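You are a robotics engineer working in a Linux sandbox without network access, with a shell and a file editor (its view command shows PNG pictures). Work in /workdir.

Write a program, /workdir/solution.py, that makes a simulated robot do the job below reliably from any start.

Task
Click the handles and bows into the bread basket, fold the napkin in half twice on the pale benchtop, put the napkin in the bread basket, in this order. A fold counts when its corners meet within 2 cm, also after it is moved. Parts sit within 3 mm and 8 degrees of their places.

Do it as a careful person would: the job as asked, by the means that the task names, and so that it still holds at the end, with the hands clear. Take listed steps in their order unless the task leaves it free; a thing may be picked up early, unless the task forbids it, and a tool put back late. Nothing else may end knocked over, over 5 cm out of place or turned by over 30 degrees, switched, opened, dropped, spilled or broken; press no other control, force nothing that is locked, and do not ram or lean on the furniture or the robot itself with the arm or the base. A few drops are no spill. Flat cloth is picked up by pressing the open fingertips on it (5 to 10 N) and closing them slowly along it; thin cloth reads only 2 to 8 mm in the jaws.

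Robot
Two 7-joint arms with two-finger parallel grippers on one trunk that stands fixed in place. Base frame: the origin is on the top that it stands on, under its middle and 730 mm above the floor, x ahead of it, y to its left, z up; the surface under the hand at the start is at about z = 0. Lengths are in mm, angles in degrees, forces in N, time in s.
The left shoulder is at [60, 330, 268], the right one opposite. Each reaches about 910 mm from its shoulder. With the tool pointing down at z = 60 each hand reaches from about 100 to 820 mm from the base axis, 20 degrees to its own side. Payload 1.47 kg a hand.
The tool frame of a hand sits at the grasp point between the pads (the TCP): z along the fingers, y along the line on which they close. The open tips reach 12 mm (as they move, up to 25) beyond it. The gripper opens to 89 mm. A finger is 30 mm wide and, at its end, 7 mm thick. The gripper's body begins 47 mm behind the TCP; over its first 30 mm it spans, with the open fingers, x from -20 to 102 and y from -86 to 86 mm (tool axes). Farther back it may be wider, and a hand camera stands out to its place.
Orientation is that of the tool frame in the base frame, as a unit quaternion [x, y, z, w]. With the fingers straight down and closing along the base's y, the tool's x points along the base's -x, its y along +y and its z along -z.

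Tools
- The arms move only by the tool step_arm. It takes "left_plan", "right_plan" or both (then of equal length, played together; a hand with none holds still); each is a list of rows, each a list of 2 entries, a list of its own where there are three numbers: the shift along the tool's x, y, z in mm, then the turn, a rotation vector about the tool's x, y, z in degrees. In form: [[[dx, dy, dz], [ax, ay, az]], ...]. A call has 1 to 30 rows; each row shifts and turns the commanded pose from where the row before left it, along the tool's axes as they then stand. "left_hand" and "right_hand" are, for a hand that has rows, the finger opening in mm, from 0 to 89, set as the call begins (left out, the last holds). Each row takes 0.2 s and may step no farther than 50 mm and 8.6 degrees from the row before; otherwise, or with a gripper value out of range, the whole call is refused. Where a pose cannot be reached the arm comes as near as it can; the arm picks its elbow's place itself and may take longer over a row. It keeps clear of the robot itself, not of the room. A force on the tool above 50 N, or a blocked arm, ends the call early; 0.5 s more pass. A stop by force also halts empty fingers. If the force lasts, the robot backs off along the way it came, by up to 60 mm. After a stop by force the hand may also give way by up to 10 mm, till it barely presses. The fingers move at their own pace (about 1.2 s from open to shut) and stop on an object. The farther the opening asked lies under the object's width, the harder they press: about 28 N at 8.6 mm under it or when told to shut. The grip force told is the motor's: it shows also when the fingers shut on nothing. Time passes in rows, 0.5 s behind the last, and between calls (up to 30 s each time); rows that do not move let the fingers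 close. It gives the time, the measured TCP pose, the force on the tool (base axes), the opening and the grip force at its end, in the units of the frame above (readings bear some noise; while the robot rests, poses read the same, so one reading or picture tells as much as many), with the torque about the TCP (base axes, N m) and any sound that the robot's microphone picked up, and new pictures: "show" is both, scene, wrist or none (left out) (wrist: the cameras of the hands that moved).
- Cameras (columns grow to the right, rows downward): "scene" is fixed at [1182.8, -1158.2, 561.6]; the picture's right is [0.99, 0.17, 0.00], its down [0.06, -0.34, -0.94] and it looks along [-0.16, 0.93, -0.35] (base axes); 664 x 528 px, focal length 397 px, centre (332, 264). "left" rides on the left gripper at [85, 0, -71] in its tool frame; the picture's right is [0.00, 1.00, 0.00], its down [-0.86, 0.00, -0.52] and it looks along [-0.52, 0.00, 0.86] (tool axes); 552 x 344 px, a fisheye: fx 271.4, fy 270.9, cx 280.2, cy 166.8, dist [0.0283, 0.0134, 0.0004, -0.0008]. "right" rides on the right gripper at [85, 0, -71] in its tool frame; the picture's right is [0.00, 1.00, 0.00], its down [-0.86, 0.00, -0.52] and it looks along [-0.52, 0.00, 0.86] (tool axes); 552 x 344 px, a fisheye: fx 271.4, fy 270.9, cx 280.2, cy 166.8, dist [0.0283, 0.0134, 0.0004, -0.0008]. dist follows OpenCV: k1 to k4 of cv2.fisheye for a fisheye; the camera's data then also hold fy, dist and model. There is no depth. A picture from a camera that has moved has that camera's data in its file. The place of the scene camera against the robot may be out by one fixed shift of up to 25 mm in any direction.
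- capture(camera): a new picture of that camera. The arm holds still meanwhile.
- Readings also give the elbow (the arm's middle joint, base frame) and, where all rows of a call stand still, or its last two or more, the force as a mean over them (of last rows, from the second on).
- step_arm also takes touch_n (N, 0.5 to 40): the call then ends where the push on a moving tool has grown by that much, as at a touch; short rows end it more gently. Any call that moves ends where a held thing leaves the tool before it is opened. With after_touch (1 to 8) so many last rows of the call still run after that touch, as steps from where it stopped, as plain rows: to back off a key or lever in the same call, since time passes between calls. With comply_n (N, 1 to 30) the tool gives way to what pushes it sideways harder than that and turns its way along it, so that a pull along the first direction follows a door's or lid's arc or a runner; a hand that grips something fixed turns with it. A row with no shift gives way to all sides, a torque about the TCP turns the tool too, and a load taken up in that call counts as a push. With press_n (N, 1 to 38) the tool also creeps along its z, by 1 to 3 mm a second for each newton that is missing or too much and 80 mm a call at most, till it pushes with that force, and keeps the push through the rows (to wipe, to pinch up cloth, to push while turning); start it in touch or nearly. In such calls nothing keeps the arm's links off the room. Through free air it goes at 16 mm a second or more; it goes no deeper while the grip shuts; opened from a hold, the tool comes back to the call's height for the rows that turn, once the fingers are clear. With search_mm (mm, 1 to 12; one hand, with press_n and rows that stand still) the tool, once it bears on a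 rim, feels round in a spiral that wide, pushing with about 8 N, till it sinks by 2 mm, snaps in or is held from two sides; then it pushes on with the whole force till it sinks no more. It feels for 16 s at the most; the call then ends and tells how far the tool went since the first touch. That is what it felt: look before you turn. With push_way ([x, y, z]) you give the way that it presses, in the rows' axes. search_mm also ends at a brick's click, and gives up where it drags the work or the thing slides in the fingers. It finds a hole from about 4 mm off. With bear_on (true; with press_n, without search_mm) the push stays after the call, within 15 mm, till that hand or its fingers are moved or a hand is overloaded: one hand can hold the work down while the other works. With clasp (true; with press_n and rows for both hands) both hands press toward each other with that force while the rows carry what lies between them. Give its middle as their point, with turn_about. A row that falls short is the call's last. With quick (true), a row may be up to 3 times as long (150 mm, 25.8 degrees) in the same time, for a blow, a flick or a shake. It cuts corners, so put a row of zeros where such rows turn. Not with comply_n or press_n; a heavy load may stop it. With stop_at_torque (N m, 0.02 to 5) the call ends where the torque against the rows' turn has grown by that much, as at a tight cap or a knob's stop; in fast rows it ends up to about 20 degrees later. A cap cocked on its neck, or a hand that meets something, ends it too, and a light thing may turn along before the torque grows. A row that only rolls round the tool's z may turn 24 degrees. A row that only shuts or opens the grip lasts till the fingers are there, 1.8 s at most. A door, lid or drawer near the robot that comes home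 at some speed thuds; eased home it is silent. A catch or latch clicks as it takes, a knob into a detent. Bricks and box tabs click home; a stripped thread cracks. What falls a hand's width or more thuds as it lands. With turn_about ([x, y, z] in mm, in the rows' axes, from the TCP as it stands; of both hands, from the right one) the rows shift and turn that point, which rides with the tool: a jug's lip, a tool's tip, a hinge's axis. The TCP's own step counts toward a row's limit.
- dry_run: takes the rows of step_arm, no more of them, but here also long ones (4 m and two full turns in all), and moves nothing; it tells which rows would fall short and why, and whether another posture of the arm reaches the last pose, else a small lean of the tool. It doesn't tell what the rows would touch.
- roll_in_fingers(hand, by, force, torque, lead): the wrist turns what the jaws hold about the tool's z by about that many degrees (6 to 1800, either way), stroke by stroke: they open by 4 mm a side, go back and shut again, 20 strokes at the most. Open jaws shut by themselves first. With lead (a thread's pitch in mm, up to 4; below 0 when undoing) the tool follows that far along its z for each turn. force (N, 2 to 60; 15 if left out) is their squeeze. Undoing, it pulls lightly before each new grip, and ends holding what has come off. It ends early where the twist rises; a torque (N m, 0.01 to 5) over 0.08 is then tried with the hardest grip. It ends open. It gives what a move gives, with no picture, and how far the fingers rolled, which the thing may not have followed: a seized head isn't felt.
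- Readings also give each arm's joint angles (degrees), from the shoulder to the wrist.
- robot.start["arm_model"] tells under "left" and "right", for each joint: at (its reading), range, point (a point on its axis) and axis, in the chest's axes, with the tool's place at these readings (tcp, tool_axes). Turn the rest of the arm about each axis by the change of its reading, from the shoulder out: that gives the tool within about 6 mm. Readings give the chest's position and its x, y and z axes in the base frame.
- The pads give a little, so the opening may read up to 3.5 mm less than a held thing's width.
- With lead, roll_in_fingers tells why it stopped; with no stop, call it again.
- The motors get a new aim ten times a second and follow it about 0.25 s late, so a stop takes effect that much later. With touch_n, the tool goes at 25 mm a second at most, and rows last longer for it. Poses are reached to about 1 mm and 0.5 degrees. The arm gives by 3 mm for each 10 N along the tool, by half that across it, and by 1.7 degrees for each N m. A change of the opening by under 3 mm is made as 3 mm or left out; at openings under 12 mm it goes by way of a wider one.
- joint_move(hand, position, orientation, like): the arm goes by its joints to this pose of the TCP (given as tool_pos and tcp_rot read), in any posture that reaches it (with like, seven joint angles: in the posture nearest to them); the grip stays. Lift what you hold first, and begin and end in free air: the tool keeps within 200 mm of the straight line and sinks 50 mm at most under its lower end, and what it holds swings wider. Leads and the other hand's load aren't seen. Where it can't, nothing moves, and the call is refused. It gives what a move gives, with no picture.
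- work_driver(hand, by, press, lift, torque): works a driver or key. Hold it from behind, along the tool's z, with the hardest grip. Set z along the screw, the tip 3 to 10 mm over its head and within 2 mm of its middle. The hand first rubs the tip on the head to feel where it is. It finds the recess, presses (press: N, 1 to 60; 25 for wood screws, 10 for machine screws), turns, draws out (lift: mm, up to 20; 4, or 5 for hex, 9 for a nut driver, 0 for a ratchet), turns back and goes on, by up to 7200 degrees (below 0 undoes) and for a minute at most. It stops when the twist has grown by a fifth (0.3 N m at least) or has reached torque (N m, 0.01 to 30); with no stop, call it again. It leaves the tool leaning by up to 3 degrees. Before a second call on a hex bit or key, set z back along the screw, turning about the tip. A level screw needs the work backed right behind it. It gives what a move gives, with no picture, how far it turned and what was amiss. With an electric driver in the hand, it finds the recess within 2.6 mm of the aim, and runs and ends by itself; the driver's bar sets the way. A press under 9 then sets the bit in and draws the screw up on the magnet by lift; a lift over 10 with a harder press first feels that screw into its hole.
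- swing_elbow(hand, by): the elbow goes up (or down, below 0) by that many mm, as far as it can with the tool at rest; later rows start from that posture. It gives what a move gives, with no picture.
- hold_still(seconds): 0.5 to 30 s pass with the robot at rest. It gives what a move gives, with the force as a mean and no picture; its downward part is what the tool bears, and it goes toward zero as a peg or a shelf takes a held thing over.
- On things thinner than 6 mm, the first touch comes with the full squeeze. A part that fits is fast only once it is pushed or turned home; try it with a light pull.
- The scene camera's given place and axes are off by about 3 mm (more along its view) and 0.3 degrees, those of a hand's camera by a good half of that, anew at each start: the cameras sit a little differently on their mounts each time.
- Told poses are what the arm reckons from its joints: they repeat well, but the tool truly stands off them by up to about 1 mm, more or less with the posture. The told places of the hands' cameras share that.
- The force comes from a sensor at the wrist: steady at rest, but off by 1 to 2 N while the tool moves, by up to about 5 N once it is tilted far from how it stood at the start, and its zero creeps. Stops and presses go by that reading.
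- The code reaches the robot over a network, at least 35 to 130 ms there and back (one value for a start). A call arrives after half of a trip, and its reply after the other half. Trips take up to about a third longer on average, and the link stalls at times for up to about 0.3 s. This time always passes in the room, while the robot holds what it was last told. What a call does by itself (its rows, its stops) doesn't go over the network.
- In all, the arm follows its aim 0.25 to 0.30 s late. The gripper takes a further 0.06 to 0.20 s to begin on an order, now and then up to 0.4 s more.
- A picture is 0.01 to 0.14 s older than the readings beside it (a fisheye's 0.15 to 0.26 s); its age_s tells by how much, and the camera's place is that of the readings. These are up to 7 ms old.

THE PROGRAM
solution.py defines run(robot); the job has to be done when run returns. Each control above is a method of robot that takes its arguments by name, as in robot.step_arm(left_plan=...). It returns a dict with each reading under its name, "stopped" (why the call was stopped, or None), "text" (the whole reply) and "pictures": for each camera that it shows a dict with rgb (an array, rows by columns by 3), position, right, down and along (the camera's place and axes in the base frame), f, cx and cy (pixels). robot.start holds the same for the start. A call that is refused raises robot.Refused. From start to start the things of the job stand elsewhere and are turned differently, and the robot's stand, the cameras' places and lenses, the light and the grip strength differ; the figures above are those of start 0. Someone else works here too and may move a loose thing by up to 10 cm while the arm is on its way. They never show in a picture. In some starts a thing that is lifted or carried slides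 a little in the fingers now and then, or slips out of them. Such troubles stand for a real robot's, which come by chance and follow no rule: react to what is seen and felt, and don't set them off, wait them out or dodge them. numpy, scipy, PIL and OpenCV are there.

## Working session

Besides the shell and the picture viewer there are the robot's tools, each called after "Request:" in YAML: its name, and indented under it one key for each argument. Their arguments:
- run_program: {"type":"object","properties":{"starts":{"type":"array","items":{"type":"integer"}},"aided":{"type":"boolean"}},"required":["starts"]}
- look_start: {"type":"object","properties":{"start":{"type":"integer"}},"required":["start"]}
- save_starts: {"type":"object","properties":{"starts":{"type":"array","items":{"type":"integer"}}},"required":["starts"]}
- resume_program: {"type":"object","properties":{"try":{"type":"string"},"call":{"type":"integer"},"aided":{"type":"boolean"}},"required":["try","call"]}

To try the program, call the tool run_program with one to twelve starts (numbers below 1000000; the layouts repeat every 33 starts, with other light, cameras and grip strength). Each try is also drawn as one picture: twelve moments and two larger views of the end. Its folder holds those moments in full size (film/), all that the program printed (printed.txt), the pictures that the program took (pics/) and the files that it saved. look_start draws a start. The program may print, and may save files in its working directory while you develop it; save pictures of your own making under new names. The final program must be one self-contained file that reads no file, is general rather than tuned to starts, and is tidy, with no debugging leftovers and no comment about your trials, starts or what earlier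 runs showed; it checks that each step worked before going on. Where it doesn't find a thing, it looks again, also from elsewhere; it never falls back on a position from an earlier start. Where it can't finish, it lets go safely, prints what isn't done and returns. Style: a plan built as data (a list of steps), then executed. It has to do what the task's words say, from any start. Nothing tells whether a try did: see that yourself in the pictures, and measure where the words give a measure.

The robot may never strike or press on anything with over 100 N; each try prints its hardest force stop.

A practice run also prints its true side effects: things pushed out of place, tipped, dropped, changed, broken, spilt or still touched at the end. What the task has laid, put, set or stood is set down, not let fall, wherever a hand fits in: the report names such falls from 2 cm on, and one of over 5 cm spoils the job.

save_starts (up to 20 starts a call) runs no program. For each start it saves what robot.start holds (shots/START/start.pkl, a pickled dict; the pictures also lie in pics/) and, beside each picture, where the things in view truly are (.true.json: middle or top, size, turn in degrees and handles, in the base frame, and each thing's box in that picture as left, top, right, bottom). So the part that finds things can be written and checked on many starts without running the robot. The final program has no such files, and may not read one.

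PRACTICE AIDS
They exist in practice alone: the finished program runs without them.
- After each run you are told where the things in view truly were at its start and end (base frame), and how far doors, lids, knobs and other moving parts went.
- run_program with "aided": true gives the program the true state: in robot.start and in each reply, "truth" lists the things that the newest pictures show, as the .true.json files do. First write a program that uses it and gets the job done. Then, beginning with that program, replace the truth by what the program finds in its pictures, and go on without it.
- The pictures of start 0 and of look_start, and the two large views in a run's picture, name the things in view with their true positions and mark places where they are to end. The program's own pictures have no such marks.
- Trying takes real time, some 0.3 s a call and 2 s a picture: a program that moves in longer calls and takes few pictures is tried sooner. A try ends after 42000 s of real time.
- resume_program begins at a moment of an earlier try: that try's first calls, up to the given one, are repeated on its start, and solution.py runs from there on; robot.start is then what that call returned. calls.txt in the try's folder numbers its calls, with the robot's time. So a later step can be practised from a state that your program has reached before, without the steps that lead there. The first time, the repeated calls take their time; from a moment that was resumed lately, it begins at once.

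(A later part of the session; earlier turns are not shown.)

```bash
cd /workdir && wc -l src/*.py && cat src/k_parts.py
```

```text
   14 src/a_head.py
  113 src/b_geom.py
  369 src/c_arm.py
   98 src/d_view.py
  129 src/e_napsee.py
   86 src/f_things.py
  101 src/g_bow.py
  170 src/h_scene.py
  290 src/k_parts.py
  369 src/m_napkin.py
   47 src/x_steps.py
 1786 total
# ---------------------------------------------------------------- handling the handles and bows

MOST_LEAN = 63            # of the hand
CLICK_PUSH = 38
FIRM = 4                  # the cost of a grip that just bears setting a part in
# The tilts at which a bow may be let go on the bench, with their costs: on its peg, on its side, toppling that way, on its back.
RESTS = {66: 0, 90: 1, 112: 3, 180: 25}
SIDE_GRIP = Pose(np.array([0, 18, 12]), pointing(-90, 40))      # the hand, in the frame of a bow that it takes up from its side


def lying(p, yaw, roll):
    """The pose of a bow that lies on the bench."""
    R = turn([0, 0, yaw]) @ turn([roll, 0, 0])
    return Pose(at_height(p, 1.5 - (BOW @ R[2]).min()), R)


def both_ways(pose):
    """A part's pose and the one that looks the same."""
    return [pose, turned(pose, [0, 0, 180])]


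def awkwardness(kind, pose, boxes, floor=1):
    """The cost of the hand's lean at a pose; endless where it would touch something, open or shut on a part."""
    lean = tilt(-pose.R[:, 2])
    for opening in (kind.opening, kind.width):
        points = hand_points(opening)
        if lean > MOST_LEAN or (pose.to_base(points)[:, 2] < np.where(points[:, 2] > 0, floor, 10)).any() or room(pose, opening, boxes) < 1.5:
            return np.inf
    return (lean / 35) ** 2


def grips(kind, part):
    """The poses in which a hand can close on a part, with costs that rise as less of it lies squarely on the pads."""
    line = part.R[:, 0]
    if kind is HANDLE:
        askew = [(part.R @ turn([0, angle, 0])[:, 0], 2) for angle in (20, -20)]
    else:
        askew = [(at_height(line, 0), FIRM)] + [(turn([0, 0, angle]) @ line, FIRM + 2) for angle in (20, -20)]
    frames = [(part.R, 0)] + [(bending(line, other) @ part.R, more) for other, more in askew if unit(other) @ line < 0.99]
    for (frame, more), flip, roll in itertools.product(frames, (0, 180), range(-kind.most_roll, kind.most_roll + 1, 10)):
        R = frame @ turn([0, 0, flip]) @ turn([roll, 0, 0]) @ pointing(90)
        across, _, along = (kind.face @ part.R.T @ R).T
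        for aside, back in kind.holds if tilt(-R[:, 2]) < MOST_LEAN else ():
            share = np.mean((np.abs(across + aside) < 14) & (along < back - 1))
            if share > 0.15:
                pose = Pose(part.to_base(kind.grip) - R @ [aside, 0, tip_depth(kind.width) - back], R)
                yield more + 2 / share - 2 + (aside / 13) ** 4, pose


class PartsWork:
    """Takes the handles and bows to their seats and clicks them in."""

    def __init__(self, scene):
        self.scene, self.rig = scene, scene.rig
        self.arm = self.held = self.kind = None      # the hand that holds a part, and the part's pose in its tool frame
        self.firm = False                            # whether that grip is meant for the seat
        self.laid = []                               # where a bow was last let go

    # ---- planning

    def strain(self, arm, pose):
        return arm.strain(pose.lifted_to(LOW_TRAVEL_Z), pose)

    def ways(self, kind, part, seat):
        """The costs of taking a part to its seat, or a bow to some place on the bench; with the hand's poses on the way."""
        seated = [(0, target, self.rig.boxes, 1) for target in both_ways(self.scene.basket.carrying(seat.place))]
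        laid = [(8 + cost, target, (), -5) for roll, cost in RESTS.items() for target in both_ways(lying(part.p, 0, roll))]
        best = {}
        for cost, grip in cheapest(grips(kind, part)):
            lean = awkwardness(kind, grip, self.rig.boxes)
            for more, target, boxes, floor in seated * int(cost < FIRM) + laid * (kind is TWINE_BOW) if np.isfinite(lean) else ():
                key, put = (grip.R.tobytes(), target.R.tobytes()), target.carrying(part.inverse().carrying(grip))
                if not np.isfinite(best.get(key, [np.inf])[0]):
                    best[key] = cost + lean + more + awkwardness(kind, put, boxes, floor), [grip, put] if boxes else [grip]
        return best.values()

    def plan(self, kind, part, seat):
        """The cost, the arm and the hand's poses for the next move of a part."""
        self.scene.mark(without=part)
        options = best_first(self.ways(kind, part, seat),
                             lambda poses: [(sum(self.strain(arm, pose) for pose in poses), (arm, poses)) for arm in self.rig.arms])
        cost, option = next(options, (np.inf, (None, None)))
        return cost, *option

    def put_pose(self, target, floor=1):
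        """The cost and the pose with which the hand brings the held part to a target."""
        poses = [pose.carrying(self.held.inverse()) for pose in both_ways(target)]
        rough = [(awkwardness(self.kind, pose, self.rig.boxes, floor), pose) for pose in poses]
        return next(best_first(rough, lambda pose: [(self.strain(self.arm, pose), pose)]), (np.inf, None))

    def free_spots(self, *arms):
        """A few free places on the bench that suit some arms."""
        spots = self.rig.bench.to_base([(u, depth, 0) for u in range(-520, 521, 40) for depth in range(80, 400, 40)])
        free = np.min([box.distance(spots) for box in self.rig.boxes] + [self.scene.basket_gap(spots)], 0)
        costs = sum((apart(spots, arm.base) / 100 - 4.7) ** 2 for arm in arms) + (np.maximum(0, 130 - free) / 30) ** 2
        chosen = []
        for spot in spots[np.argsort(costs + 1000 * (free < 55))]:
            if len(chosen) < 4 and all(apart(spot, other) > 90 for other in chosen):
                chosen.append(spot)
        return chosen

    def stages(self, seat):
        """Yields poses in which to lay the held bow on the bench so that it can best go on to its seat, with the hand's poses."""
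        goals = both_ways(self.scene.basket.carrying(seat.place))
        taker = min(self.rig.arms, key=lambda arm: min(self.strain(arm, goal.carrying(SIDE_GRIP)) for goal in goals))

        def with_rests(place):
            options = [(more + drop, lying(*place, roll), -5 - drop) for roll, more in RESTS.items() for drop in (0, 10)]
            return [(more + cost, (target, pose)) for more, target, floor in options for cost, pose in [self.put_pose(target, floor)]]

        places = itertools.product(self.free_spots(self.arm, taker), range(0, 360, 30))
        rough = [(min(30, self.strain(taker, grip) + awkwardness(TWINE_BOW, grip, self.rig.boxes, -9)), place)
                 for place in places for grip in [lying(*place, 90).carrying(SIDE_GRIP)]]
        return (option for _, option in best_first(rough, with_rests))

    # ---- moves

    def approach(self, arm, pose, back, beyond=0, **options):
        """Comes up to a pose against the way of back, feeling its way; gives how far short it stopped."""
        rig = self.rig
        start = pose.shifted(20 * back)
        if not rig.try_travel(arm, start, pose):
            raise Setback(f"the {arm.name} arm can't get there")
        rig.reach(arm, start.lifted_to(max(start.p[2] + 10, 115)), **options)
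        if not rig.glide(arm, start, stride=5, touch_n=6):
            rig.reach(arm, start)
            rig.glide(arm, pose.shifted(-beyond * back), stride=3, touch_n=3)
        return (arm.pose.p - pose.p) @ back

    def take(self, kind, part, arm, poses):
        rig, grip = self.rig, poses[0]
        if self.approach(arm, grip, -grip.R[:, 2], opening=kind.opening) > 4:
            raise Setback(f"the fingers met something on their way to the {kind.name}")
        rig.wait(arm, 1, opening=0)
        self.arm, self.kind, self.held, self.firm = arm, kind, arm.pose.inverse().carrying(part), len(poses) > 1
        if not self.holds():
            self.release()
            raise Setback(f"the fingers missed the {kind.name}")
        arm.hang = 50 * (kind is HANDLE)
        rig.glide(arm, arm.pose.shifted(20 * UP), stride=5)
        rig.rise(arm)

    def holds(self):
        return self.arm is not None and 0.6 * self.kind.width < self.arm.opening < self.kind.width + 5

    def check_held(self):
        if not self.holds():
            raise Setback(f"the {self.kind.name} has slipped")

    def measure(self):
        """Looks how the bow sits in the fingers."""
        self.check_held()
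        tool, view = self.arm.pose, self.rig.see(self.arm)
        bow = tool.carrying(Pose(self.held.p * [1, 0, 1], self.held.R))
        bow, match = fit_bow([BowSight(view, bow.p)], bow, (1, 2.5, 2.5, 4, 2, 2), 300, trust=6)
        self.held = tool.inverse().carrying(bow)
        self.firm &= match > 170

    def release(self):
        arm, kind, rig = self.arm, self.kind, self.rig
        for _ in range(3):
            rig.wait(arm, 2, opening=kind.opening)
            if arm.opening > kind.opening - 4:
                break
        self.arm, arm.hang = None, 0
        rig.glide(arm, arm.pose.shifted(25 * UP), stride=8)
        rig.rise(arm)

    def lay(self, seat):
        for target, pose in itertools.islice(self.stages(seat), 4):
            with contextlib.suppress(Setback):
                self.approach(self.arm, pose, UP, beyond=4)
                self.release()
                self.laid = [target.p]
                return
        raise Setback("there is no place to set the bow down")

    def seat_pose(self, seat):
        return self.put_pose(self.scene.basket.carrying(seat.place))[1] if self.firm else None

    def insert(self, seat):
        """Brings the held part over its seat as that stands now, and feels its pegs into the holes."""
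        rig, arm = self.rig, self.arm
        pose = self.seat_pose(seat)
        if pose is not None:
            self.scene.find_seat(seat, arm, heading(pose.R[:, 1]) - 90)
            if seat.kind is TWINE_BOW:
                self.measure()
            pose = self.seat_pose(seat)
        self.check_held()
        if pose is None:
            raise Setback(f"the {arm.name} hand can't bring the {seat.name} to its seat")
        rig.snapped = False
        if 3 < self.approach(arm, pose, UP, beyond=1) < PEG_LENGTH + 8:
            rig.wait(arm, 2, press_n=12, search_mm=4, push_way=(-UP @ arm.pose.R).tolist())
        if not rig.snapped and (abs(arm.pose.p[2] - pose.p[2]) > 6 or apart(arm.pose.p, pose.p) > 8):
            raise Setback(f"the {seat.name} does not go into its holes")

    def press(self, arm, *pushes):
        """Pushes down till something clicks, giving way sideways so that it can't jam, and eases off again."""
        rig, down, height = self.rig, (-UP @ arm.pose.R).tolist(), arm.pose.p[2]
        for push in pushes:
            if not rig.snapped and arm.pose.p[2] > height - 10:
                rig.wait(arm, 10, press_n=push, comply_n=2, push_way=down)
        rig.wait(arm, 5, press_n=2, comply_n=1, push_way=down)

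    def press_home(self, seat):
        """Presses on a part that stands loosely in its seat, with the shut fingertips."""
        scene, rig = self.scene, self.rig
        scene.find_basket()
        part = scene.basket.carrying(seat.place)
        if seat.kind is TWINE_BOW:
            scene.filled.remove(seat)
            scene.look_at_bows(part.p, 200)
            self.laid = [part.p]
            bow = min(scene.near_bows, key=lambda bow: norm(bow.p - part.p), default=None)
            if bow is None or apart(bow.p, part.p) > 5 or abs(bow.R[:, 0] @ part.R[:, 1]) > 0.1 or tilt(bow.R[:, 2]) > 15:
                raise Setback(f"the {seat.name} does not stand in line")
            scene.bows, self.laid = [other for other in scene.bows if other is not bow], []
            scene.filled.append(seat)
        scene.mark(without=part)
        top, yaw = part.to_base(seat.kind.grip) + 5 * UP, heading(part.R[:, 0])
        options = []
        for arm, quarter in itertools.product(rig.arms, range(4)):
            R = arm.easiest(top + 25 * UP, yaw + 90 * quarter).R
            pose = Pose(top - tip_depth(0) * R[:, 2], R)
            options.append((self.strain(arm, pose) + tilt(-R[:, 2]) / 3 + np.where(room(pose, 0, rig.boxes) < 3, np.inf, 0), arm, pose))
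        for _, arm, pose in cheapest(options)[:1]:
            if -3 < self.approach(arm, pose, UP, beyond=5, opening=0) < 15:
                self.press(arm, 22, CLICK_PUSH, CLICK_PUSH)
            rig.rise(arm)

    # ---- steps

    def fetch_handle(self, seat):
        scene = self.scene
        scene.find_board(arms=[self.plan(HANDLE, scene.board.carrying(scene.racked[0]), seat)[1] or self.rig.arms[0]])
        part = scene.board.carrying(scene.racked[0])
        _, arm, poses = self.plan(HANDLE, part, seat)
        if arm is None:
            raise Setback("no hand gets at the handle")
        self.take(HANDLE, part, arm, poses)
        scene.racked.pop(0)

    def fetch_bow(self, seat):
        scene = self.scene
        if not self.laid:
            scene.find_bows()
            self.laid = [min(scene.bows, key=lambda bow: self.plan(TWINE_BOW, bow, seat)[0]).p]
        scene.look_at_bows(self.laid.pop(), 200)
        plans = cheapest((*self.plan(TWINE_BOW, bow, seat), bow) for bow in scene.near_bows)
        if not plans:
            raise Setback("no hand gets at a bow")
        _, arm, poses, bow = plans[0]
        self.take(TWINE_BOW, bow, arm, poses)
        scene.bows = [other for other in scene.bows if other is not bow]
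        scene.mark()
        self.measure()

    def set_in(self, seat):
        """A bow is set down and taken anew till it is held in a grip in which it can go into its seat."""
        for _ in range(4):
            if not self.holds():
                (self.fetch_handle if seat.kind is HANDLE else self.fetch_bow)(seat)
            if seat.kind is HANDLE or self.seat_pose(seat) is not None:
                break
            self.lay(seat)
        self.check_held()
        self.insert(seat)
        self.press(self.arm, seat.kind.push)
        self.release()
        self.scene.filled.append(seat)

    def click_in(self, seat):
        if seat not in self.scene.filled:
            self.set_in(seat)
        if not self.rig.snapped:
            self.press_home(seat)
        self.scene.mark()

    def check_clicked(self, seat):
        if not self.rig.snapped:
            raise Setback(f"the {seat.name} has not clicked")

    def back_off(self):
        for arm in self.rig.arms:
            if not arm.parked:
                self.rig.rise(arm)
```

```bash
cd /workdir && cat src/c_arm.py
```

```text
# ---------------------------------------------------------------- arms

STILL = [[0, 0, 0], [0, 0, 0]]
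WIDE = 89                 # the full opening
WRIST = 247               # from the TCP back to the wrist's last bend
TRAVEL_Z = 190            # height of the TCP above which nothing on the bench is in the way
LOW_TRAVEL_Z = 150        # the same where the arm can't get that high
BENCH_DEPTH = 800
WALL_GAP = 90             # what joints keep from the wall behind the bench
SIGHT = 18                # how far the middle of a hand's clear view leans from the fingers' way
PARK_YAW = {"left": -15, "right": 200}      # from the bench's length
POST = np.array([[0, 0, 30, 55], [0, 0, 100, 55]] + [[-0.27 * z, 0, 100 + z, 45] for z in range(75, 500, 75)])
HAND = np.array([[0, 0, -110, 42], [0, 45, -65, 25], [0, -45, -65, 25], [78, 0, -80, 38], [0, 0, 0, 25]])


def between(*poses):
    """The poses with others put in between, so that no step is long."""
    steps = [poses[0]]
    for a, b in zip(poses, poses[1:]):
        spin = turn_of(a.R.T @ b.R)
        count = int(max(norm(b.p - a.p) / 130, norm(spin) / 50)) + 1
        steps += [Pose(a.p + (b.p - a.p) * i / count, a.R @ turn(spin * i / count)) for i in range(1, count)] + [b]
    return steps


def gap(balls, others):
    """The least room between two sets of balls, given as rows of x, y, z and radius."""
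    return (norm(balls[:, None, :3] - others[:, :3]) - balls[:, None, 3] - others[:, 3]).min()


def cylinder(radius, *heights):
    return np.array([radius * way(angle) + z * UP for angle in range(0, 360, 30) for z in heights])


def in_a_row(*shifts):
    return [(shift, 0) for shift in shifts]


def tip_depth(opening):
    """How far the fingertips reach beyond the TCP."""
    return float(np.interp(opening, [0, 15, 30, 45, 55, 70, 89], [24.6, 25.4, 25, 23.7, 22.1, 18.9, 12.6]))


@functools.cache
def hand_points(opening):
    """Points on the hand's outside in the tool frame, from the fingertips back to the wrist."""
    half, tip = opening / 2, tip_depth(opening)
    edge = [(15, half, tip), (15, half + 7.5, tip), (15, half + 7.5, tip - 8), (15, half + 8, tip - 16), (15, half + 9, tip - 26),
            (15, half + 12, tip - 37), (15, half + 19, tip - 46), (15, half + 28, tip - 58),
            (20, 56 + opening / 3, -47), (20, 25, -47), (20, 56 + opening / 3, -80)]
    fingers = [(x * a, y * b, z) for x, y, z in edge for a in (-1, -0.5, 0, 0.5, 1) for b in (-1, 1)]
    camera = [(x, y, z) for x in (45, 60, 75, 90, 102) for y in (-22, 0, 22) for z in (-47, -90)]
    return np.vstack([fingers, camera, cylinder(42, -100, -125, -150, -175, -200)])


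class Box(NamedTuple):
    pose: Pose
    half: tuple

    def distance(self, points):
        beyond = np.abs(self.pose.to_own(points)) - self.half
        return norm(np.maximum(beyond, 0)) + np.minimum(beyond.max(-1), 0)


def room(pose, opening, boxes):
    """How far the hand keeps from some boxes."""
    points = pose.to_base(hand_points(opening))
    return min((box.distance(points).min() for box in boxes if apart(box.pose.p, pose.p) < 400), default=np.inf)


class Arm:
    """The readings and the kinematics of one arm."""

    def __init__(self, rig, name, model, chest):
        self.rig, self.name, self.side = rig, name, 1 if name == "left" else -1
        self.parked = self.stays = False      # stays: it holds something where it is while the other arm works
        self.hang = 0                         # how far what it holds reaches below the fingertips
        self.mount = level([0, 0, 0], 0)      # where its camera truly sits, in the camera's told frame
        self.rest, self.limits = np.radians(model["at"]), np.radians(model["range"])
        self.points, self.axes = chest.to_base(model["point"]), unit(model["axis"]) @ chest.R.T
        self.tool = chest.carrying(Pose(model["tcp"], Rotation.from_matrix(np.transpose(model["tool_axes"])).as_matrix()))
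        self.base, self.sense = at_height(self.points[0], 0), np.sign(self.axes[0, 2])

    def read(self, what):
        return self.rig.reply[f"{self.name}_{what}"]

    @property
    def pose(self):
        return Pose(np.array(self.read("tool_pos")), Rotation.from_quat(self.read("tcp_rot")).as_matrix())

    @property
    def opening(self):
        return self.read("opening")

    @property
    def joints(self):
        return np.radians(self.read("joint angles"))

    @property
    def force(self):
        return np.array(self.rig.reply.get(f"{self.name}_mean force") or self.read("ft_force"))

    def chain(self, q):
        """The tool's pose and the joints' points and axes at these joint angles (radians)."""
        R, t, points, axes = np.eye(3), np.zeros(3), np.empty((7, 3)), np.empty((7, 3))
        for i, vector in enumerate(self.axes * (q - self.rest)[:, None]):
            points[i], axes[i] = R @ self.points[i] + t, R @ self.axes[i]
            R = R @ cv2.Rodrigues(vector)[0]
            t = points[i] - R @ self.points[i]
        return Pose(t, R).carrying(self.tool), points, axes

    def balls(self, q):
        """Balls that stand for the arm, from its foot to its hand."""
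        tool, points, _ = self.chain(q)
        shoulder, elbow, wrist = points[1], points[3], points[4]
        centres = [self.base + 40 * UP, self.base + 150 * UP, shoulder, (shoulder + elbow) / 2, elbow,
                   (2 * elbow + wrist) / 3, (elbow + 2 * wrist) / 3, wrist, points[6], *tool.to_base(HAND[:, :3])]
        return np.c_[centres, [78, 78, 100, 125, 110, 55, 55, 55, 55, *HAND[:, 3]]]

    def solve(self, pose, q):
        """The joint angles that lead from q to a pose; None where it is out of reach that way."""
        low, high = self.limits[:, 0] + 0.1, self.limits[:, 1] - 0.1
        low[3] = 0.72
        for _ in range(20):
            tool, points, axes = self.chain(q)
            error = np.r_[pose.p - tool.p, 200 * cv2.Rodrigues(pose.R @ tool.R.T)[0].ravel()]
            if np.abs(error).max() < 1:
                return q
            ease = np.array([1, 1, 0.3, 1, 1, 1, 1])
            for _ in range(2):
                J = np.vstack([np.cross(axes, tool.p - points).T, 200 * axes.T]) * ease
                step = ease * (J.T @ np.linalg.solve(J @ J.T + 100 * np.eye(6), error))
                ease = ease * ~((q <= low) & (step < 0) | (q >= high) & (step > 0))
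            q = np.clip(q + step / max(1, np.abs(step).max() / 0.6), low, high)
        return None

    def seeds(self, pose):
        """Rough postures for a pose, elbow up: the wrist as usual and, close by, turned over."""
        wrist = pose.p - WRIST * pose.R[:, 2] - self.base
        roll = heading(wrist) - heading(pose.R[:, 1]) - 90
        yield np.radians([self.sense * heading(wrist), 5, 0, 105, 0, 65, self.sense * wrap(roll)])
        for side in (1, -1) if norm(wrist[:2]) < 300 else ():
            yield np.radians([self.sense * heading(wrist), -20, 0, 150, 160 * side, -50,
                              self.sense * wrap(roll + 180) + 15 * side])

    def posture(self, *poses):
        """The strain of going through these poses in the easiest posture, and the joint angles at each."""
        best = np.inf, None
        for q in self.seeds(poses[0]):
            path, stops = [], []
            for pose in between(*poses):
                q = self.solve(pose, q)
                if q is None or not self.rig.is_clear(self, q):
                    break
                path.append(q)
                stops += [q] * any(pose is given for given in poses)
            else:
                d = np.abs(np.degrees(path))
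                strain = (((d[:, 3] - 100) / 52) ** 4 + (d[:, 2] / 50) ** 2 + (d[:, 4] / 100) ** 2
                          + (np.maximum(0, 35 - d[:, 5]) / 15) ** 2 + (d[:, 6] / 135) ** 4).max()
                if strain < best[0]:
                    best = strain, stops
        return best

    def strain(self, *poses):
        return self.posture(*poses)[0]

    def above(self, *poses):
        """The pose in free air from which the hand comes down to these poses."""
        overs = [poses[0].lifted_to(max(poses[0].p[2], z)) for z in (TRAVEL_Z + self.hang, TRAVEL_Z, LOW_TRAVEL_Z)]
        return next((over for over in overs if np.isfinite(self.strain(over, *poses))), overs[-1])

    def easiest(self, p, yaw):
        """The pose at a place with the tips leant outward or inward as far as eases the arm."""
        across = np.cross(unit(at_height(p, 0) - self.base), UP)
        poses = {lean: Pose(p, turn(lean * across) @ pointing(yaw)) for lean in (0, 14, 28, 42, -14, -28)}
        return poses[min(poses, key=lambda lean: self.strain(poses[lean]) + (lean / 25) ** 2)]


class Rig:
    """Moves the two arms and keeps the newest readings."""

    def __init__(self, robot):
        self.robot, self.reply, self.bench = robot, robot.start, None
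        self.boxes, self.snapped = [], False      # what stands on the bench; whether a click has been heard
        chest = Pose(np.array(robot.start["chest position"]), np.transpose(robot.start["chest axes"]))
        self.arms = [Arm(self, name, robot.start["arm_model"][name], chest) for name in ("left", "right")]

    def other(self, arm):
        return self.arms[1 - self.arms.index(arm)]

    def call(self, control, **args):
        try:
            self.reply = getattr(self.robot, control)(**args)
        except self.robot.Refused as refusal:
            raise Setback(f"{control} was refused: {refusal}") from None
        self.snapped |= "heard: snap" in self.reply["text"]
        return self.reply

    def is_clear(self, arm, q):
        """Whether a posture keeps off the bench, the wall, the arms' feet and the post between them."""
        balls = arm.balls(q)
        if self.bench is not None and self.bench.to_own(balls[4:, :3])[:, 1].max() > BENCH_DEPTH - WALL_GAP:
            return False
        low = balls[4:9][balls[4:9, 2] - balls[4:9, 3] < 110]
        if len(low) and min([(low[:, 2] - low[:, 3]).min()] + [(box.distance(low[:, :3]) - low[:, 3]).min() for box in self.boxes]) < 15:
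            return False
        other = self.other(arm)
        if other.stays and gap(balls[2:], other.balls(other.joints)[2:]) < 10:
            return False
        foot = balls[:3] + np.r_[other.base - arm.base, 0]
        return gap(balls[4:], np.vstack([POST, foot])) > 0 and gap(balls[7:], balls[:3] - [0, 0, 0, 10]) > 0

    def strain(self, paths):
        """The strain of taking one arm or both along their poses, in step."""
        total, shapes = 0, []
        for arm, poses in paths.items():
            strain, stops = arm.posture(*poses)
            if stops is None:
                return np.inf
            total += strain
            shapes.append([arm.balls(q) for q in stops])
        least = min(map(gap, *shapes)) if len(shapes) == 2 else np.inf
        return total + (max(0, 25 - least) / 15) ** 2 if least > -5 else np.inf

    def rows(self, paths, stride, swing):
        """The rows that take each arm along its poses, all arms in step."""
        plans = {arm: [] for arm in paths}
        now = {arm: arm.pose for arm in paths}
        for goals in zip(*paths.values()):
            legs = {arm: (goal.p - now[arm].p, turn_of(now[arm].R.T @ goal.R)) for arm, goal in zip(paths, goals)}
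            count = max(int(max(norm(shift) / stride, norm(spin) / swing)) + 1 for shift, spin in legs.values())
            for (arm, (shift, spin)), goal in zip(legs.items(), goals):
                for i in range(count):
                    own = shift @ now[arm].R @ turn(spin * i / count)
                    plans[arm].append([(own / count).tolist(), (spin / count).tolist()])
                now[arm] = goal
        return plans

    def play(self, plans, opening=None, **options):
        """Runs rows; tells why they were stopped, if they were."""
        for first in range(0, max(map(len, plans.values())), 30):
            args = {f"{arm.name}_plan": rows[first:first + 30] for arm, rows in plans.items()}
            if opening is not None:
                args.update({f"{arm.name}_hand": float(opening) for arm in plans})
            for arm in plans:
                arm.parked = False
            if self.call("step_arm", **args, **options)["stopped"]:
                break
        return self.reply["stopped"]

    def glide_all(self, paths, stride=35, swing=8, **options):
        plans = self.rows(paths, stride, swing)
        return self.play({arm: rows + [STILL] for arm, rows in plans.items()}, **options)

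    def glide(self, arm, *poses, **options):
        return self.glide_all({arm: poses}, **options)

    def reach(self, arm, *poses, **options):
        """Glides through free air and makes sure that the tool arrives."""
        stopped = self.glide(arm, *poses, **options)
        if not stopped and norm(arm.pose.p - poses[-1].p) > 1.2:
            stopped = self.glide(arm, poses[-1])
        if stopped or norm(arm.pose.p - poses[-1].p) > 5:
            raise Setback(f"the {arm.name} hand did not get to its place: {stopped or 'out of reach'}")

    def wait(self, arm, rows=1, **options):
        return self.play({arm: [STILL] * rows}, **options)

    def can_glide(self, paths):
        plans = self.rows(paths, 4000, 360)
        text = self.robot.dry_run(**{f"{arm.name}_plan": rows for arm, rows in plans.items()})["text"]
        return "fall short" not in text

    def rise(self, arm):
        """Takes the hand straight up, clear of all that stands on the bench."""
        if arm.pose.p[2] < LOW_TRAVEL_Z - 5:
            self.glide(arm, arm.above(arm.pose))

    def swing_to(self, arm, pose, *onward):
        """Goes by the joints to a pose in free air, in a posture that suits the onward poses too."""
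        stops = arm.posture(pose, *onward)[1]
        if stops is None:
            raise Setback(f"the {arm.name} hand can't reach {pose.p.round()}")
        self.rise(arm)
        other = self.other(arm)
        if min(gap(arm.balls(q)[2:], other.balls(other.joints)[2:]) for q in np.linspace(arm.joints, stops[0], 12)[1:]) < -10:
            raise Setback(f"the {other.name} arm is in the way")
        arm.parked = False
        for _ in range(8):
            if self.swing(arm, pose, stops[0]) or not any(self.swing(arm, arm.chain(q)[0], q) for q in self.stopovers(arm, stops[0])):
                break
        if norm(arm.pose.p - pose.p) > 10:
            raise Setback(f"the {arm.name} arm finds no way to {pose.p.round()}")

    def swing(self, arm, pose, q):
        """One move by the joints; tells whether the robot took it on."""
        try:
            self.call("joint_move", hand=arm.name, position=pose.p.tolist(),
                      orientation=Rotation.from_matrix(pose.R).as_quat().tolist(), like=np.degrees(q).tolist())
        except Setback:
            return False
        if self.reply["stopped"]:
            raise Setback(f"the {arm.name} arm was held up: {self.reply['stopped']}")
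        return True

    def stopovers(self, arm, goal):
        """Yields postures, safe to go to, in which some of the joints have turned toward a goal."""
        other = self.other(arm)
        for joints, share in itertools.product(([5], [4, 6], [0, 1, 2, 3], range(7)), (1, 0.5)):
            change = share * (goal - arm.joints) * np.isin(range(7), joints)
            if np.abs(change).max() > 0.2 and all(
                    self.is_clear(arm, q) and arm.chain(q)[0].p[2] > LOW_TRAVEL_Z - 10
                    and gap(arm.balls(q)[2:], other.balls(other.joints)[2:]) > 0 for q in arm.joints + np.linspace(0, change, 9)[1:]):
                yield arm.joints + change

    def park(self, arm):
        """Swings the arm out along the bench, away from the work."""
        if not arm.parked and not arm.stays:
            yaw = heading(self.bench.R[:, 0]) + PARK_YAW[arm.name]
            self.swing_to(arm, Pose(arm.base + 590 * way(yaw) + 280 * UP, pointing(yaw + 180)))
            arm.parked = True

    def travel(self, arm, *poses):
        """Brings the hand over the first of some poses, at a height where it touches nothing."""
        self.park(self.other(arm))
        self.swing_to(arm, arm.above(*poses), *poses)

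    def try_travel(self, arm, *poses, onward=()):
        """Travels, if the arm can and then also gets through the poses; tells whether it did."""
        try:
            self.park(self.other(arm))
            stays, self.other(arm).stays = self.other(arm).stays, False
            try:
                self.swing_to(arm, arm.above(*poses), *poses, *onward)
            finally:
                self.other(arm).stays = stays
        except Setback:
            return False
        return self.can_glide({arm: poses})

    def see(self, arm):
        return View(self.robot.capture(camera=arm.name)["pictures"][arm.name], arm.opening, arm.mount)

    def look(self, target, distance, shifts=((0, 0),), arms=None, yaws=range(0, 360, 30), slants=(0, 15, 30)):
        """Views of a target from the easiest pose, with the camera shifted sideways and ahead by each of some amounts."""
        options = []
        for arm, yaw, slant in itertools.product(arms or self.arms, yaws, slants):
            R = pointing(yaw, slant - SIGHT)
            eye = target + distance * (np.cos(np.radians(slant)) * UP - np.sin(np.radians(slant)) * way(yaw))
            poses = [Pose(eye - R @ CAMERA.p + aside * R[:, 1] + ahead * way(yaw), R) for aside, ahead in shifts]
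            if min(room(pose, 0, self.boxes) for pose in poses) < 20:
                continue
            moving = 0.3 * (arm.parked and not self.other(arm).parked) + norm(turn_of(arm.pose.R.T @ R)) / 600
            options.append((arm.strain(*poses) + abs(slant - slants[0]) / 25 + moving, arm, poses))
        for cost, arm, poses in sorted(options, key=lambda option: option[0])[:6]:
            if np.isfinite(cost):
                try:
                    self.travel(arm, *poses)
                    views = []
                    for pose in poses:
                        self.reach(arm, pose, opening=0)
                        views.append(self.see(arm))
                    return views
                except Setback:
                    continue
        raise Setback(f"no hand can look at {target.round()}")
```

```bash
cd /workdir && cat src/h_scene.py && cat src/x_steps.py && cat src/b_geom.py src/a_head.py
```

```text
# ---------------------------------------------------------------- the scene

class Kind(NamedTuple):
    """A kind of part. The fingers close along its x, and its pegs point along -z."""
    name: str
    grip: tuple           # where the fingers take it
    width: float          # across the grip; the jaws read up to a quarter less
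    opening: float        # with which they come and go
    face: np.ndarray      # points round the grip on which a pad may bear
    holds: list           # where the grip may lie on the pads: off their middle and back from their tips
    most_roll: int        # how far the hand may be rolled about x against the pegs
    push: float           # with which it may be pressed while it is held
    pegs: list            # where they begin
    box: Box


HANDLE = Kind("handle", (0, 0, 48.5), 11, 34, np.zeros((1, 3)), [(0, 14)], 40, 25, [(0, -40, 0), (0, 40, 0)],
              Box(level([0, 0, 27], 0), (7, 47, 27)))
TWINE_BOW = Kind("bow", (0, 0, 0), 46.5, 58, np.array([(0, y, z) for y in range(-9, 10, 2) for z in (-3, -1, 1, 3)]),
                 list(itertools.product((0, 6, -6, 11, -11, 15, -15), (8, 5, 2, -1, -4.5))), 180, 14, [(0, 0, -12)],
                 Box(level([0, 0, -8], 0), (23, 10, 13)))
PEG_LENGTH = 11


class Seat:
    def __init__(self, name, kind, place):
        self.name, self.kind, self.place = name, kind, place      # place: of its part, in the basket's frame


SEATS = [Seat(f"{name} handle", HANDLE, level([x, 0, RIM_Z], 0)) for name, x in (("left", RIM), ("right", -RIM))] + [
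    Seat(f"{name} bow", TWINE_BOW, level([x, RIM, RIM_Z + 12], 0)) for name, x in (("left", 70), ("middle", 0), ("right", -70))]
RACK = [level([x, 0, 22], 0) for x in (-60, -110)]      # the handles on the board
BOARD_BOXES = [Box(level([0, 0, 4], 0), (130, 60, 4)), Box(level([50, 0, 11], 0), (57, 47, 11)), Box(level([-85, 0, 11], 0), (37, 52, 11))]
BASKET_BOXES = [Box(level(RIM * way(yaw) + RIM_Z / 2 * UP, yaw), (7.5, 125, RIM_Z / 2)) for yaw in (0, 90, 180, 270)]
LOOKOUTS = [(u, depth, 0) for depth in (200, 450) for u in (-340, 340, 0)]      # from these all of the bench is seen
TRIANGLE = ((-70, -25), (70, -25), (0, 45))


class Scene:
    """Finds things and keeps where they were last seen."""

    def __init__(self, rig):
        self.rig = rig
        self.board = self.basket = self.napkin_at = self.heap = None
        self.racked, self.bows, self.filled = list(RACK), [], []      # the loose handles and bows, and the seats with a part

    @property
    def yaw(self):
        return heading(self.rig.bench.R[:, 0])

    @property
    def area(self):
        """The frame, on the bench's front edge, of the free part beside the basket."""
        bench = self.rig.bench
        basket, board = bench.to_own([self.basket.p, self.board.p])[:, 0]
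        return bench.shifted((basket + 310 * np.sign(board - basket)) * bench.R[:, 0])

    def basket_gap(self, points):
        return np.abs(self.basket.to_own(points)[..., :2]).max(-1) - 125

    def mark(self, without=None):
        """Tells the rig what stands on the bench, but for the part at a pose."""
        groups = [(self.board, BOARD_BOXES), (self.basket, BASKET_BOXES)] + [(bow, [TWINE_BOW.box]) for bow in self.bows]
        groups += [(self.board.carrying(place), [HANDLE.box]) for place in self.racked]
        groups += [(self.basket.carrying(seat.place), [seat.kind.box]) for seat in self.filled]
        self.rig.boxes = [Box(frame.carrying(box.pose), box.half) for frame, boxes in groups for box in boxes
                          if without is None or len(boxes) > 1 or norm(frame.p - without.p) > 10]
        self.rig.boxes += [self.heap] if self.heap else []

    def places(self, *first):
        """Where to look for a thing: at these places, then all over the bench."""
        return [at_height(p, 0) for p in first] + list(self.rig.bench.to_base(LOOKOUTS))

    def find_bench(self):
        """Finds the bench's front edge and its ends; if need be, the hands turn their cameras."""
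        rig = self.rig
        views = [View(rig.robot.start["pictures"][arm.name], arm.opening) for arm in rig.arms]
        for lean in (-25, 50, 0):
            bench, score = locate(views, BENCH_EDGES, level([450, 0, 0], 90), (1900, 1300), np.arange(-60, 61, 2))
            if score > 0.1:
                rig.bench = bench
                return
            rig.glide_all({arm: [turned(arm.pose, [0, lean, 0])] for arm in rig.arms})
            views += [rig.see(arm) for arm in rig.arms]
        raise Setback("the bench's edge is not in view")

    def survey(self):
        """Finds the bench and what is on it, and how the cameras sit on the hands."""
        self.find_bench()
        views, middle = [], self.rig.bench.carrying(level([0, 300, 0], 0))
        for row in np.reshape(self.places(), (2, -1, 3)):
            for place in row:
                with contextlib.suppress(Setback):
                    views += self.rig.look(place, 400)
            self.board, board = locate(views, BOARD_EDGES, middle, (1200, 640), np.arange(0, 360, 4))
            self.basket, basket = locate(views, BASKET_EDGES, middle, (1200, 640), np.arange(-45, 45, 3))
            if min(board, basket) > 0.35:
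                break
        self.napkin_at = middle.p
        with contextlib.suppress(Setback):
            pose, size = Cloth(views, middle, (1200, 640), 2).rectangle(self.yaw)
            self.napkin_at, self.heap = pose.p, Box(pose, (*size / 2, 40))
        self.mark()
        self.find_board()
        views = self.find_basket()
        self.basket = max((turned(self.basket, [0, 0, yaw]) for yaw in (0, 90, 180, 270)),
                          key=lambda pose: sum(dark_spot(views, p)[1] for p in pose.to_base(HOLES)))
        self.mark()
        for arm in sorted(self.rig.arms, key=lambda arm: arm.parked):
            views = []
            for yaw, distance in ((0, 240), (120, 330), (240, 280)):
                with contextlib.suppress(Setback):
                    views += self.rig.look(at_height(self.basket.p, RIM_Z), distance, arms=[arm], yaws=range(yaw, yaw + 90, 30))
            arm.mount = true_mount(views, self.basket)

    def find(self, name, edges, last, turns, distance, **how):
        """The pose of a thing and a view from right above it."""
        places = self.places(last.p)
        while places and len(places) < 12:
            place = places.pop(0)
            with contextlib.suppress(Setback):
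                views = self.rig.look(place, distance, **how)
                pose, score = locate(views, edges, Pose(place, last.R), (700, 700), turns)
                if score > 0.35 and apart(pose.p, place) < 50:
                    return pose, views
                places[:0] = [pose.p] if score > 0.35 else []
            distance = 340
        raise Setback(f"the {name} is nowhere to be seen")

    def find_board(self, **how):
        self.board, views = self.find("handle board", BOARD_EDGES, self.board, np.arange(0, 360, 4), 270, **how)
        self.mark()
        return views

    def find_basket(self, **how):
        self.basket, views = self.find("basket", BASKET_EDGES, self.basket, np.arange(-45, 45, 3), 330, shifts=((0, -40), (0, 60)), **how)
        self.mark()
        return views

    def find_seat(self, seat, arm, yaw):
        """Finds the basket and then, from close by, where exactly a seat's holes are."""
        self.find_basket(arms=[arm])
        holes = self.basket.to_base(seat.place.to_base(seat.kind.pegs))
        with contextlib.suppress(Setback):
            views = self.rig.look(holes.mean(0), 210, arms=[arm], yaws=yaw + np.array([0, -30, 30, -60, 60]))
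            spots, depths = zip(*(dark_spot(views, p) for p in holes))
            if min(depths) > DARK:
                self.basket = self.basket.shifted(np.mean(spots - holes, 0))

    def look_at_bows(self, place, distance, **how):
        """Brings the loose bows round a place up to date."""
        views = self.rig.look(place, distance, TRIANGLE, **how)
        seen = [bow for bow in bows_in(views) if apart(bow.p, place) < 0.7 * distance]
        seated = [self.basket.to_base(seat.place.p) for seat in self.filled]
        self.bows = [bow for bow in self.bows if apart(bow.p, place) > 0.25 * distance and all(apart(bow.p, new.p) > 20 for new in seen)]
        seen = [bow for bow in seen if all(norm(bow.p - p) > 12 for p in seated)]
        self.bows += seen
        self.near_bows = [bow for bow in seen if apart(bow.p, place) < 60]
        self.mark()

    def find_bows(self, *first):
        """Looks round till it knows of a loose bow."""
        for place in self.places(*first, self.board.to_base([60, 0, 0]), self.basket.p):
            if not self.bows:
                with contextlib.suppress(Setback):
                    self.look_at_bows(place, 320)
        if not self.bows:
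            raise Setback("no loose bow is to be seen")


# ---------------------------------------------------------------- the plan

class Step(NamedTuple):
    goal: str
    work: Callable        # does the step
    check: Callable       # looks at the result and raises Setback if it isn't right
    recover: Callable     # frees the hands after a setback
    back: int = 0         # how many steps to go back after a setback
    tries: int = 4


def parts_steps(parts):
    return [Step(f"click in the {seat.name}", functools.partial(parts.click_in, seat),
                 functools.partial(parts.check_clicked, seat), parts.back_off, tries=8) for seat in SEATS]


def napkin_steps(napkin):
    yaw, half = napkin.scene.yaw, NAPKIN / 2
    return [
        Step("spread the napkin", napkin.spread, napkin.check_spread, napkin.put_down, tries=6),
        Step("fold the napkin in half", napkin.fold_once, lambda: napkin.check_shape(NAPKIN, half, yaw), napkin.put_down, 1),
        Step("fold it in half again", napkin.fold_again, lambda: napkin.check_shape(half, half, yaw), napkin.put_down, 2),
        Step("lay it in the basket", napkin.put_in_basket, napkin.check_in_basket, napkin.put_down, 3),
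    ]


def execute(plan):
    """Works through the steps; gives those that remain undone."""
    index, setbacks = 0, [0] * len(plan)
    while index < len(plan):
        step = plan[index]
        try:
            step.work()
            step.check()
            print(f"done: {step.goal}")
            index += 1
        except Setback as setback:
            print(f"setback ({step.goal}): {setback}")
            with contextlib.suppress(Setback):
                step.recover()
            setbacks[index] += 1
            if setbacks[index] >= step.tries:
                break
            index -= step.back
    return plan[index:]


# ---------------------------------------------------------------- geometry

UP = np.array([0.0, 0.0, 1.0])


class Setback(Exception):
    """A try at a step went wrong; the step may be tried again."""


def unit(v):
    v = np.asarray(v, float)
    return v / (np.linalg.norm(v, axis=-1, keepdims=True) + 1e-12)


def norm(v):
    return np.linalg.norm(v, axis=-1)


def way(yaw):
    """The level unit vector of a heading."""
    return np.array([np.cos(np.radians(yaw)), np.sin(np.radians(yaw)), 0.0])


def heading(v):
    return float(np.degrees(np.arctan2(v[1], v[0])))


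def wrap(angle, period=360.0):
    return (angle + period / 2) % period - period / 2


def at_height(p, z):
    return np.array([p[0], p[1], z], float)


def apart(a, b):
    """The level distance between points."""
    return norm(np.asarray(a)[..., :2] - np.asarray(b)[..., :2])


def turn(vector):
    """The matrix of a rotation vector in degrees."""
    return cv2.Rodrigues(np.radians(np.asarray(vector, float)))[0]


def turn_of(matrix):
    return Rotation.from_matrix(matrix).as_rotvec(degrees=True)


def bending(one, other):
    """The least turn that takes one direction to another."""
    return Rotation.align_vectors([other], [one])[0].as_matrix()


def pointing(yaw, lean=0.0):
    """Tool axes with the fingers down, the camera looking toward yaw and the tips leaning that way."""
    return turn([0, 0, yaw]) @ turn([0, 180 - lean, 0])


class Pose(NamedTuple):
    p: np.ndarray
    R: np.ndarray

    def shifted(self, by):
        return Pose(self.p + by, self.R)

    def lifted_to(self, z):
        return Pose(at_height(self.p, z), self.R)

    def to_base(self, points):
        return self.p + np.asarray(points, float) @ self.R.T

    def to_own(self, points):
        return (np.asarray(points, float) - self.p) @ self.R

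    def carrying(self, other):
        """The pose, in the base frame, of what has the pose other in this frame."""
        return Pose(self.to_base(other.p), self.R @ other.R)

    def inverse(self):
        return Pose(-self.p @ self.R, self.R.T)


def level(p, yaw):
    return Pose(np.asarray(p, float), turn([0, 0, yaw]))


def turned(pose, vector):
    """The pose turned about its own axes."""
    return Pose(pose.p, pose.R @ turn(vector))


def tilt(vector):
    """The angle between a unit vector and the upright."""
    return float(np.degrees(np.arccos(np.clip(vector[2], -1, 1))))


def cheapest(options):
    """Options, given with their costs, in the order of these; without those of endless cost."""
    return sorted((option for option in options if np.isfinite(option[0])), key=lambda option: option[0])


def best_first(rough, refine):
    """Yields what refine makes of rough options, with the costs, cheapest first, refining no more than is needed."""
    rough, ready = cheapest(rough), []
    while rough or ready:
        if rough and (not ready or rough[0][0] + 2 < ready[0][0]):
            cost, option = rough.pop(0)
            ready = cheapest(ready + [(cost + more, refined) for more, refined in refine(option)])
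        else:
            yield ready.pop(0)


"""Clicks the handles and bows into the bread basket, folds the napkin twice and lays it in.

Lengths are in mm, angles in degrees, forces in N; places are in the robot's base frame.
"""
import contextlib
import functools
import itertools
from typing import Callable, NamedTuple

import cv2
import numpy as np
from scipy import cluster, ndimage, optimize
from scipy.spatial.transform import Rotation
```

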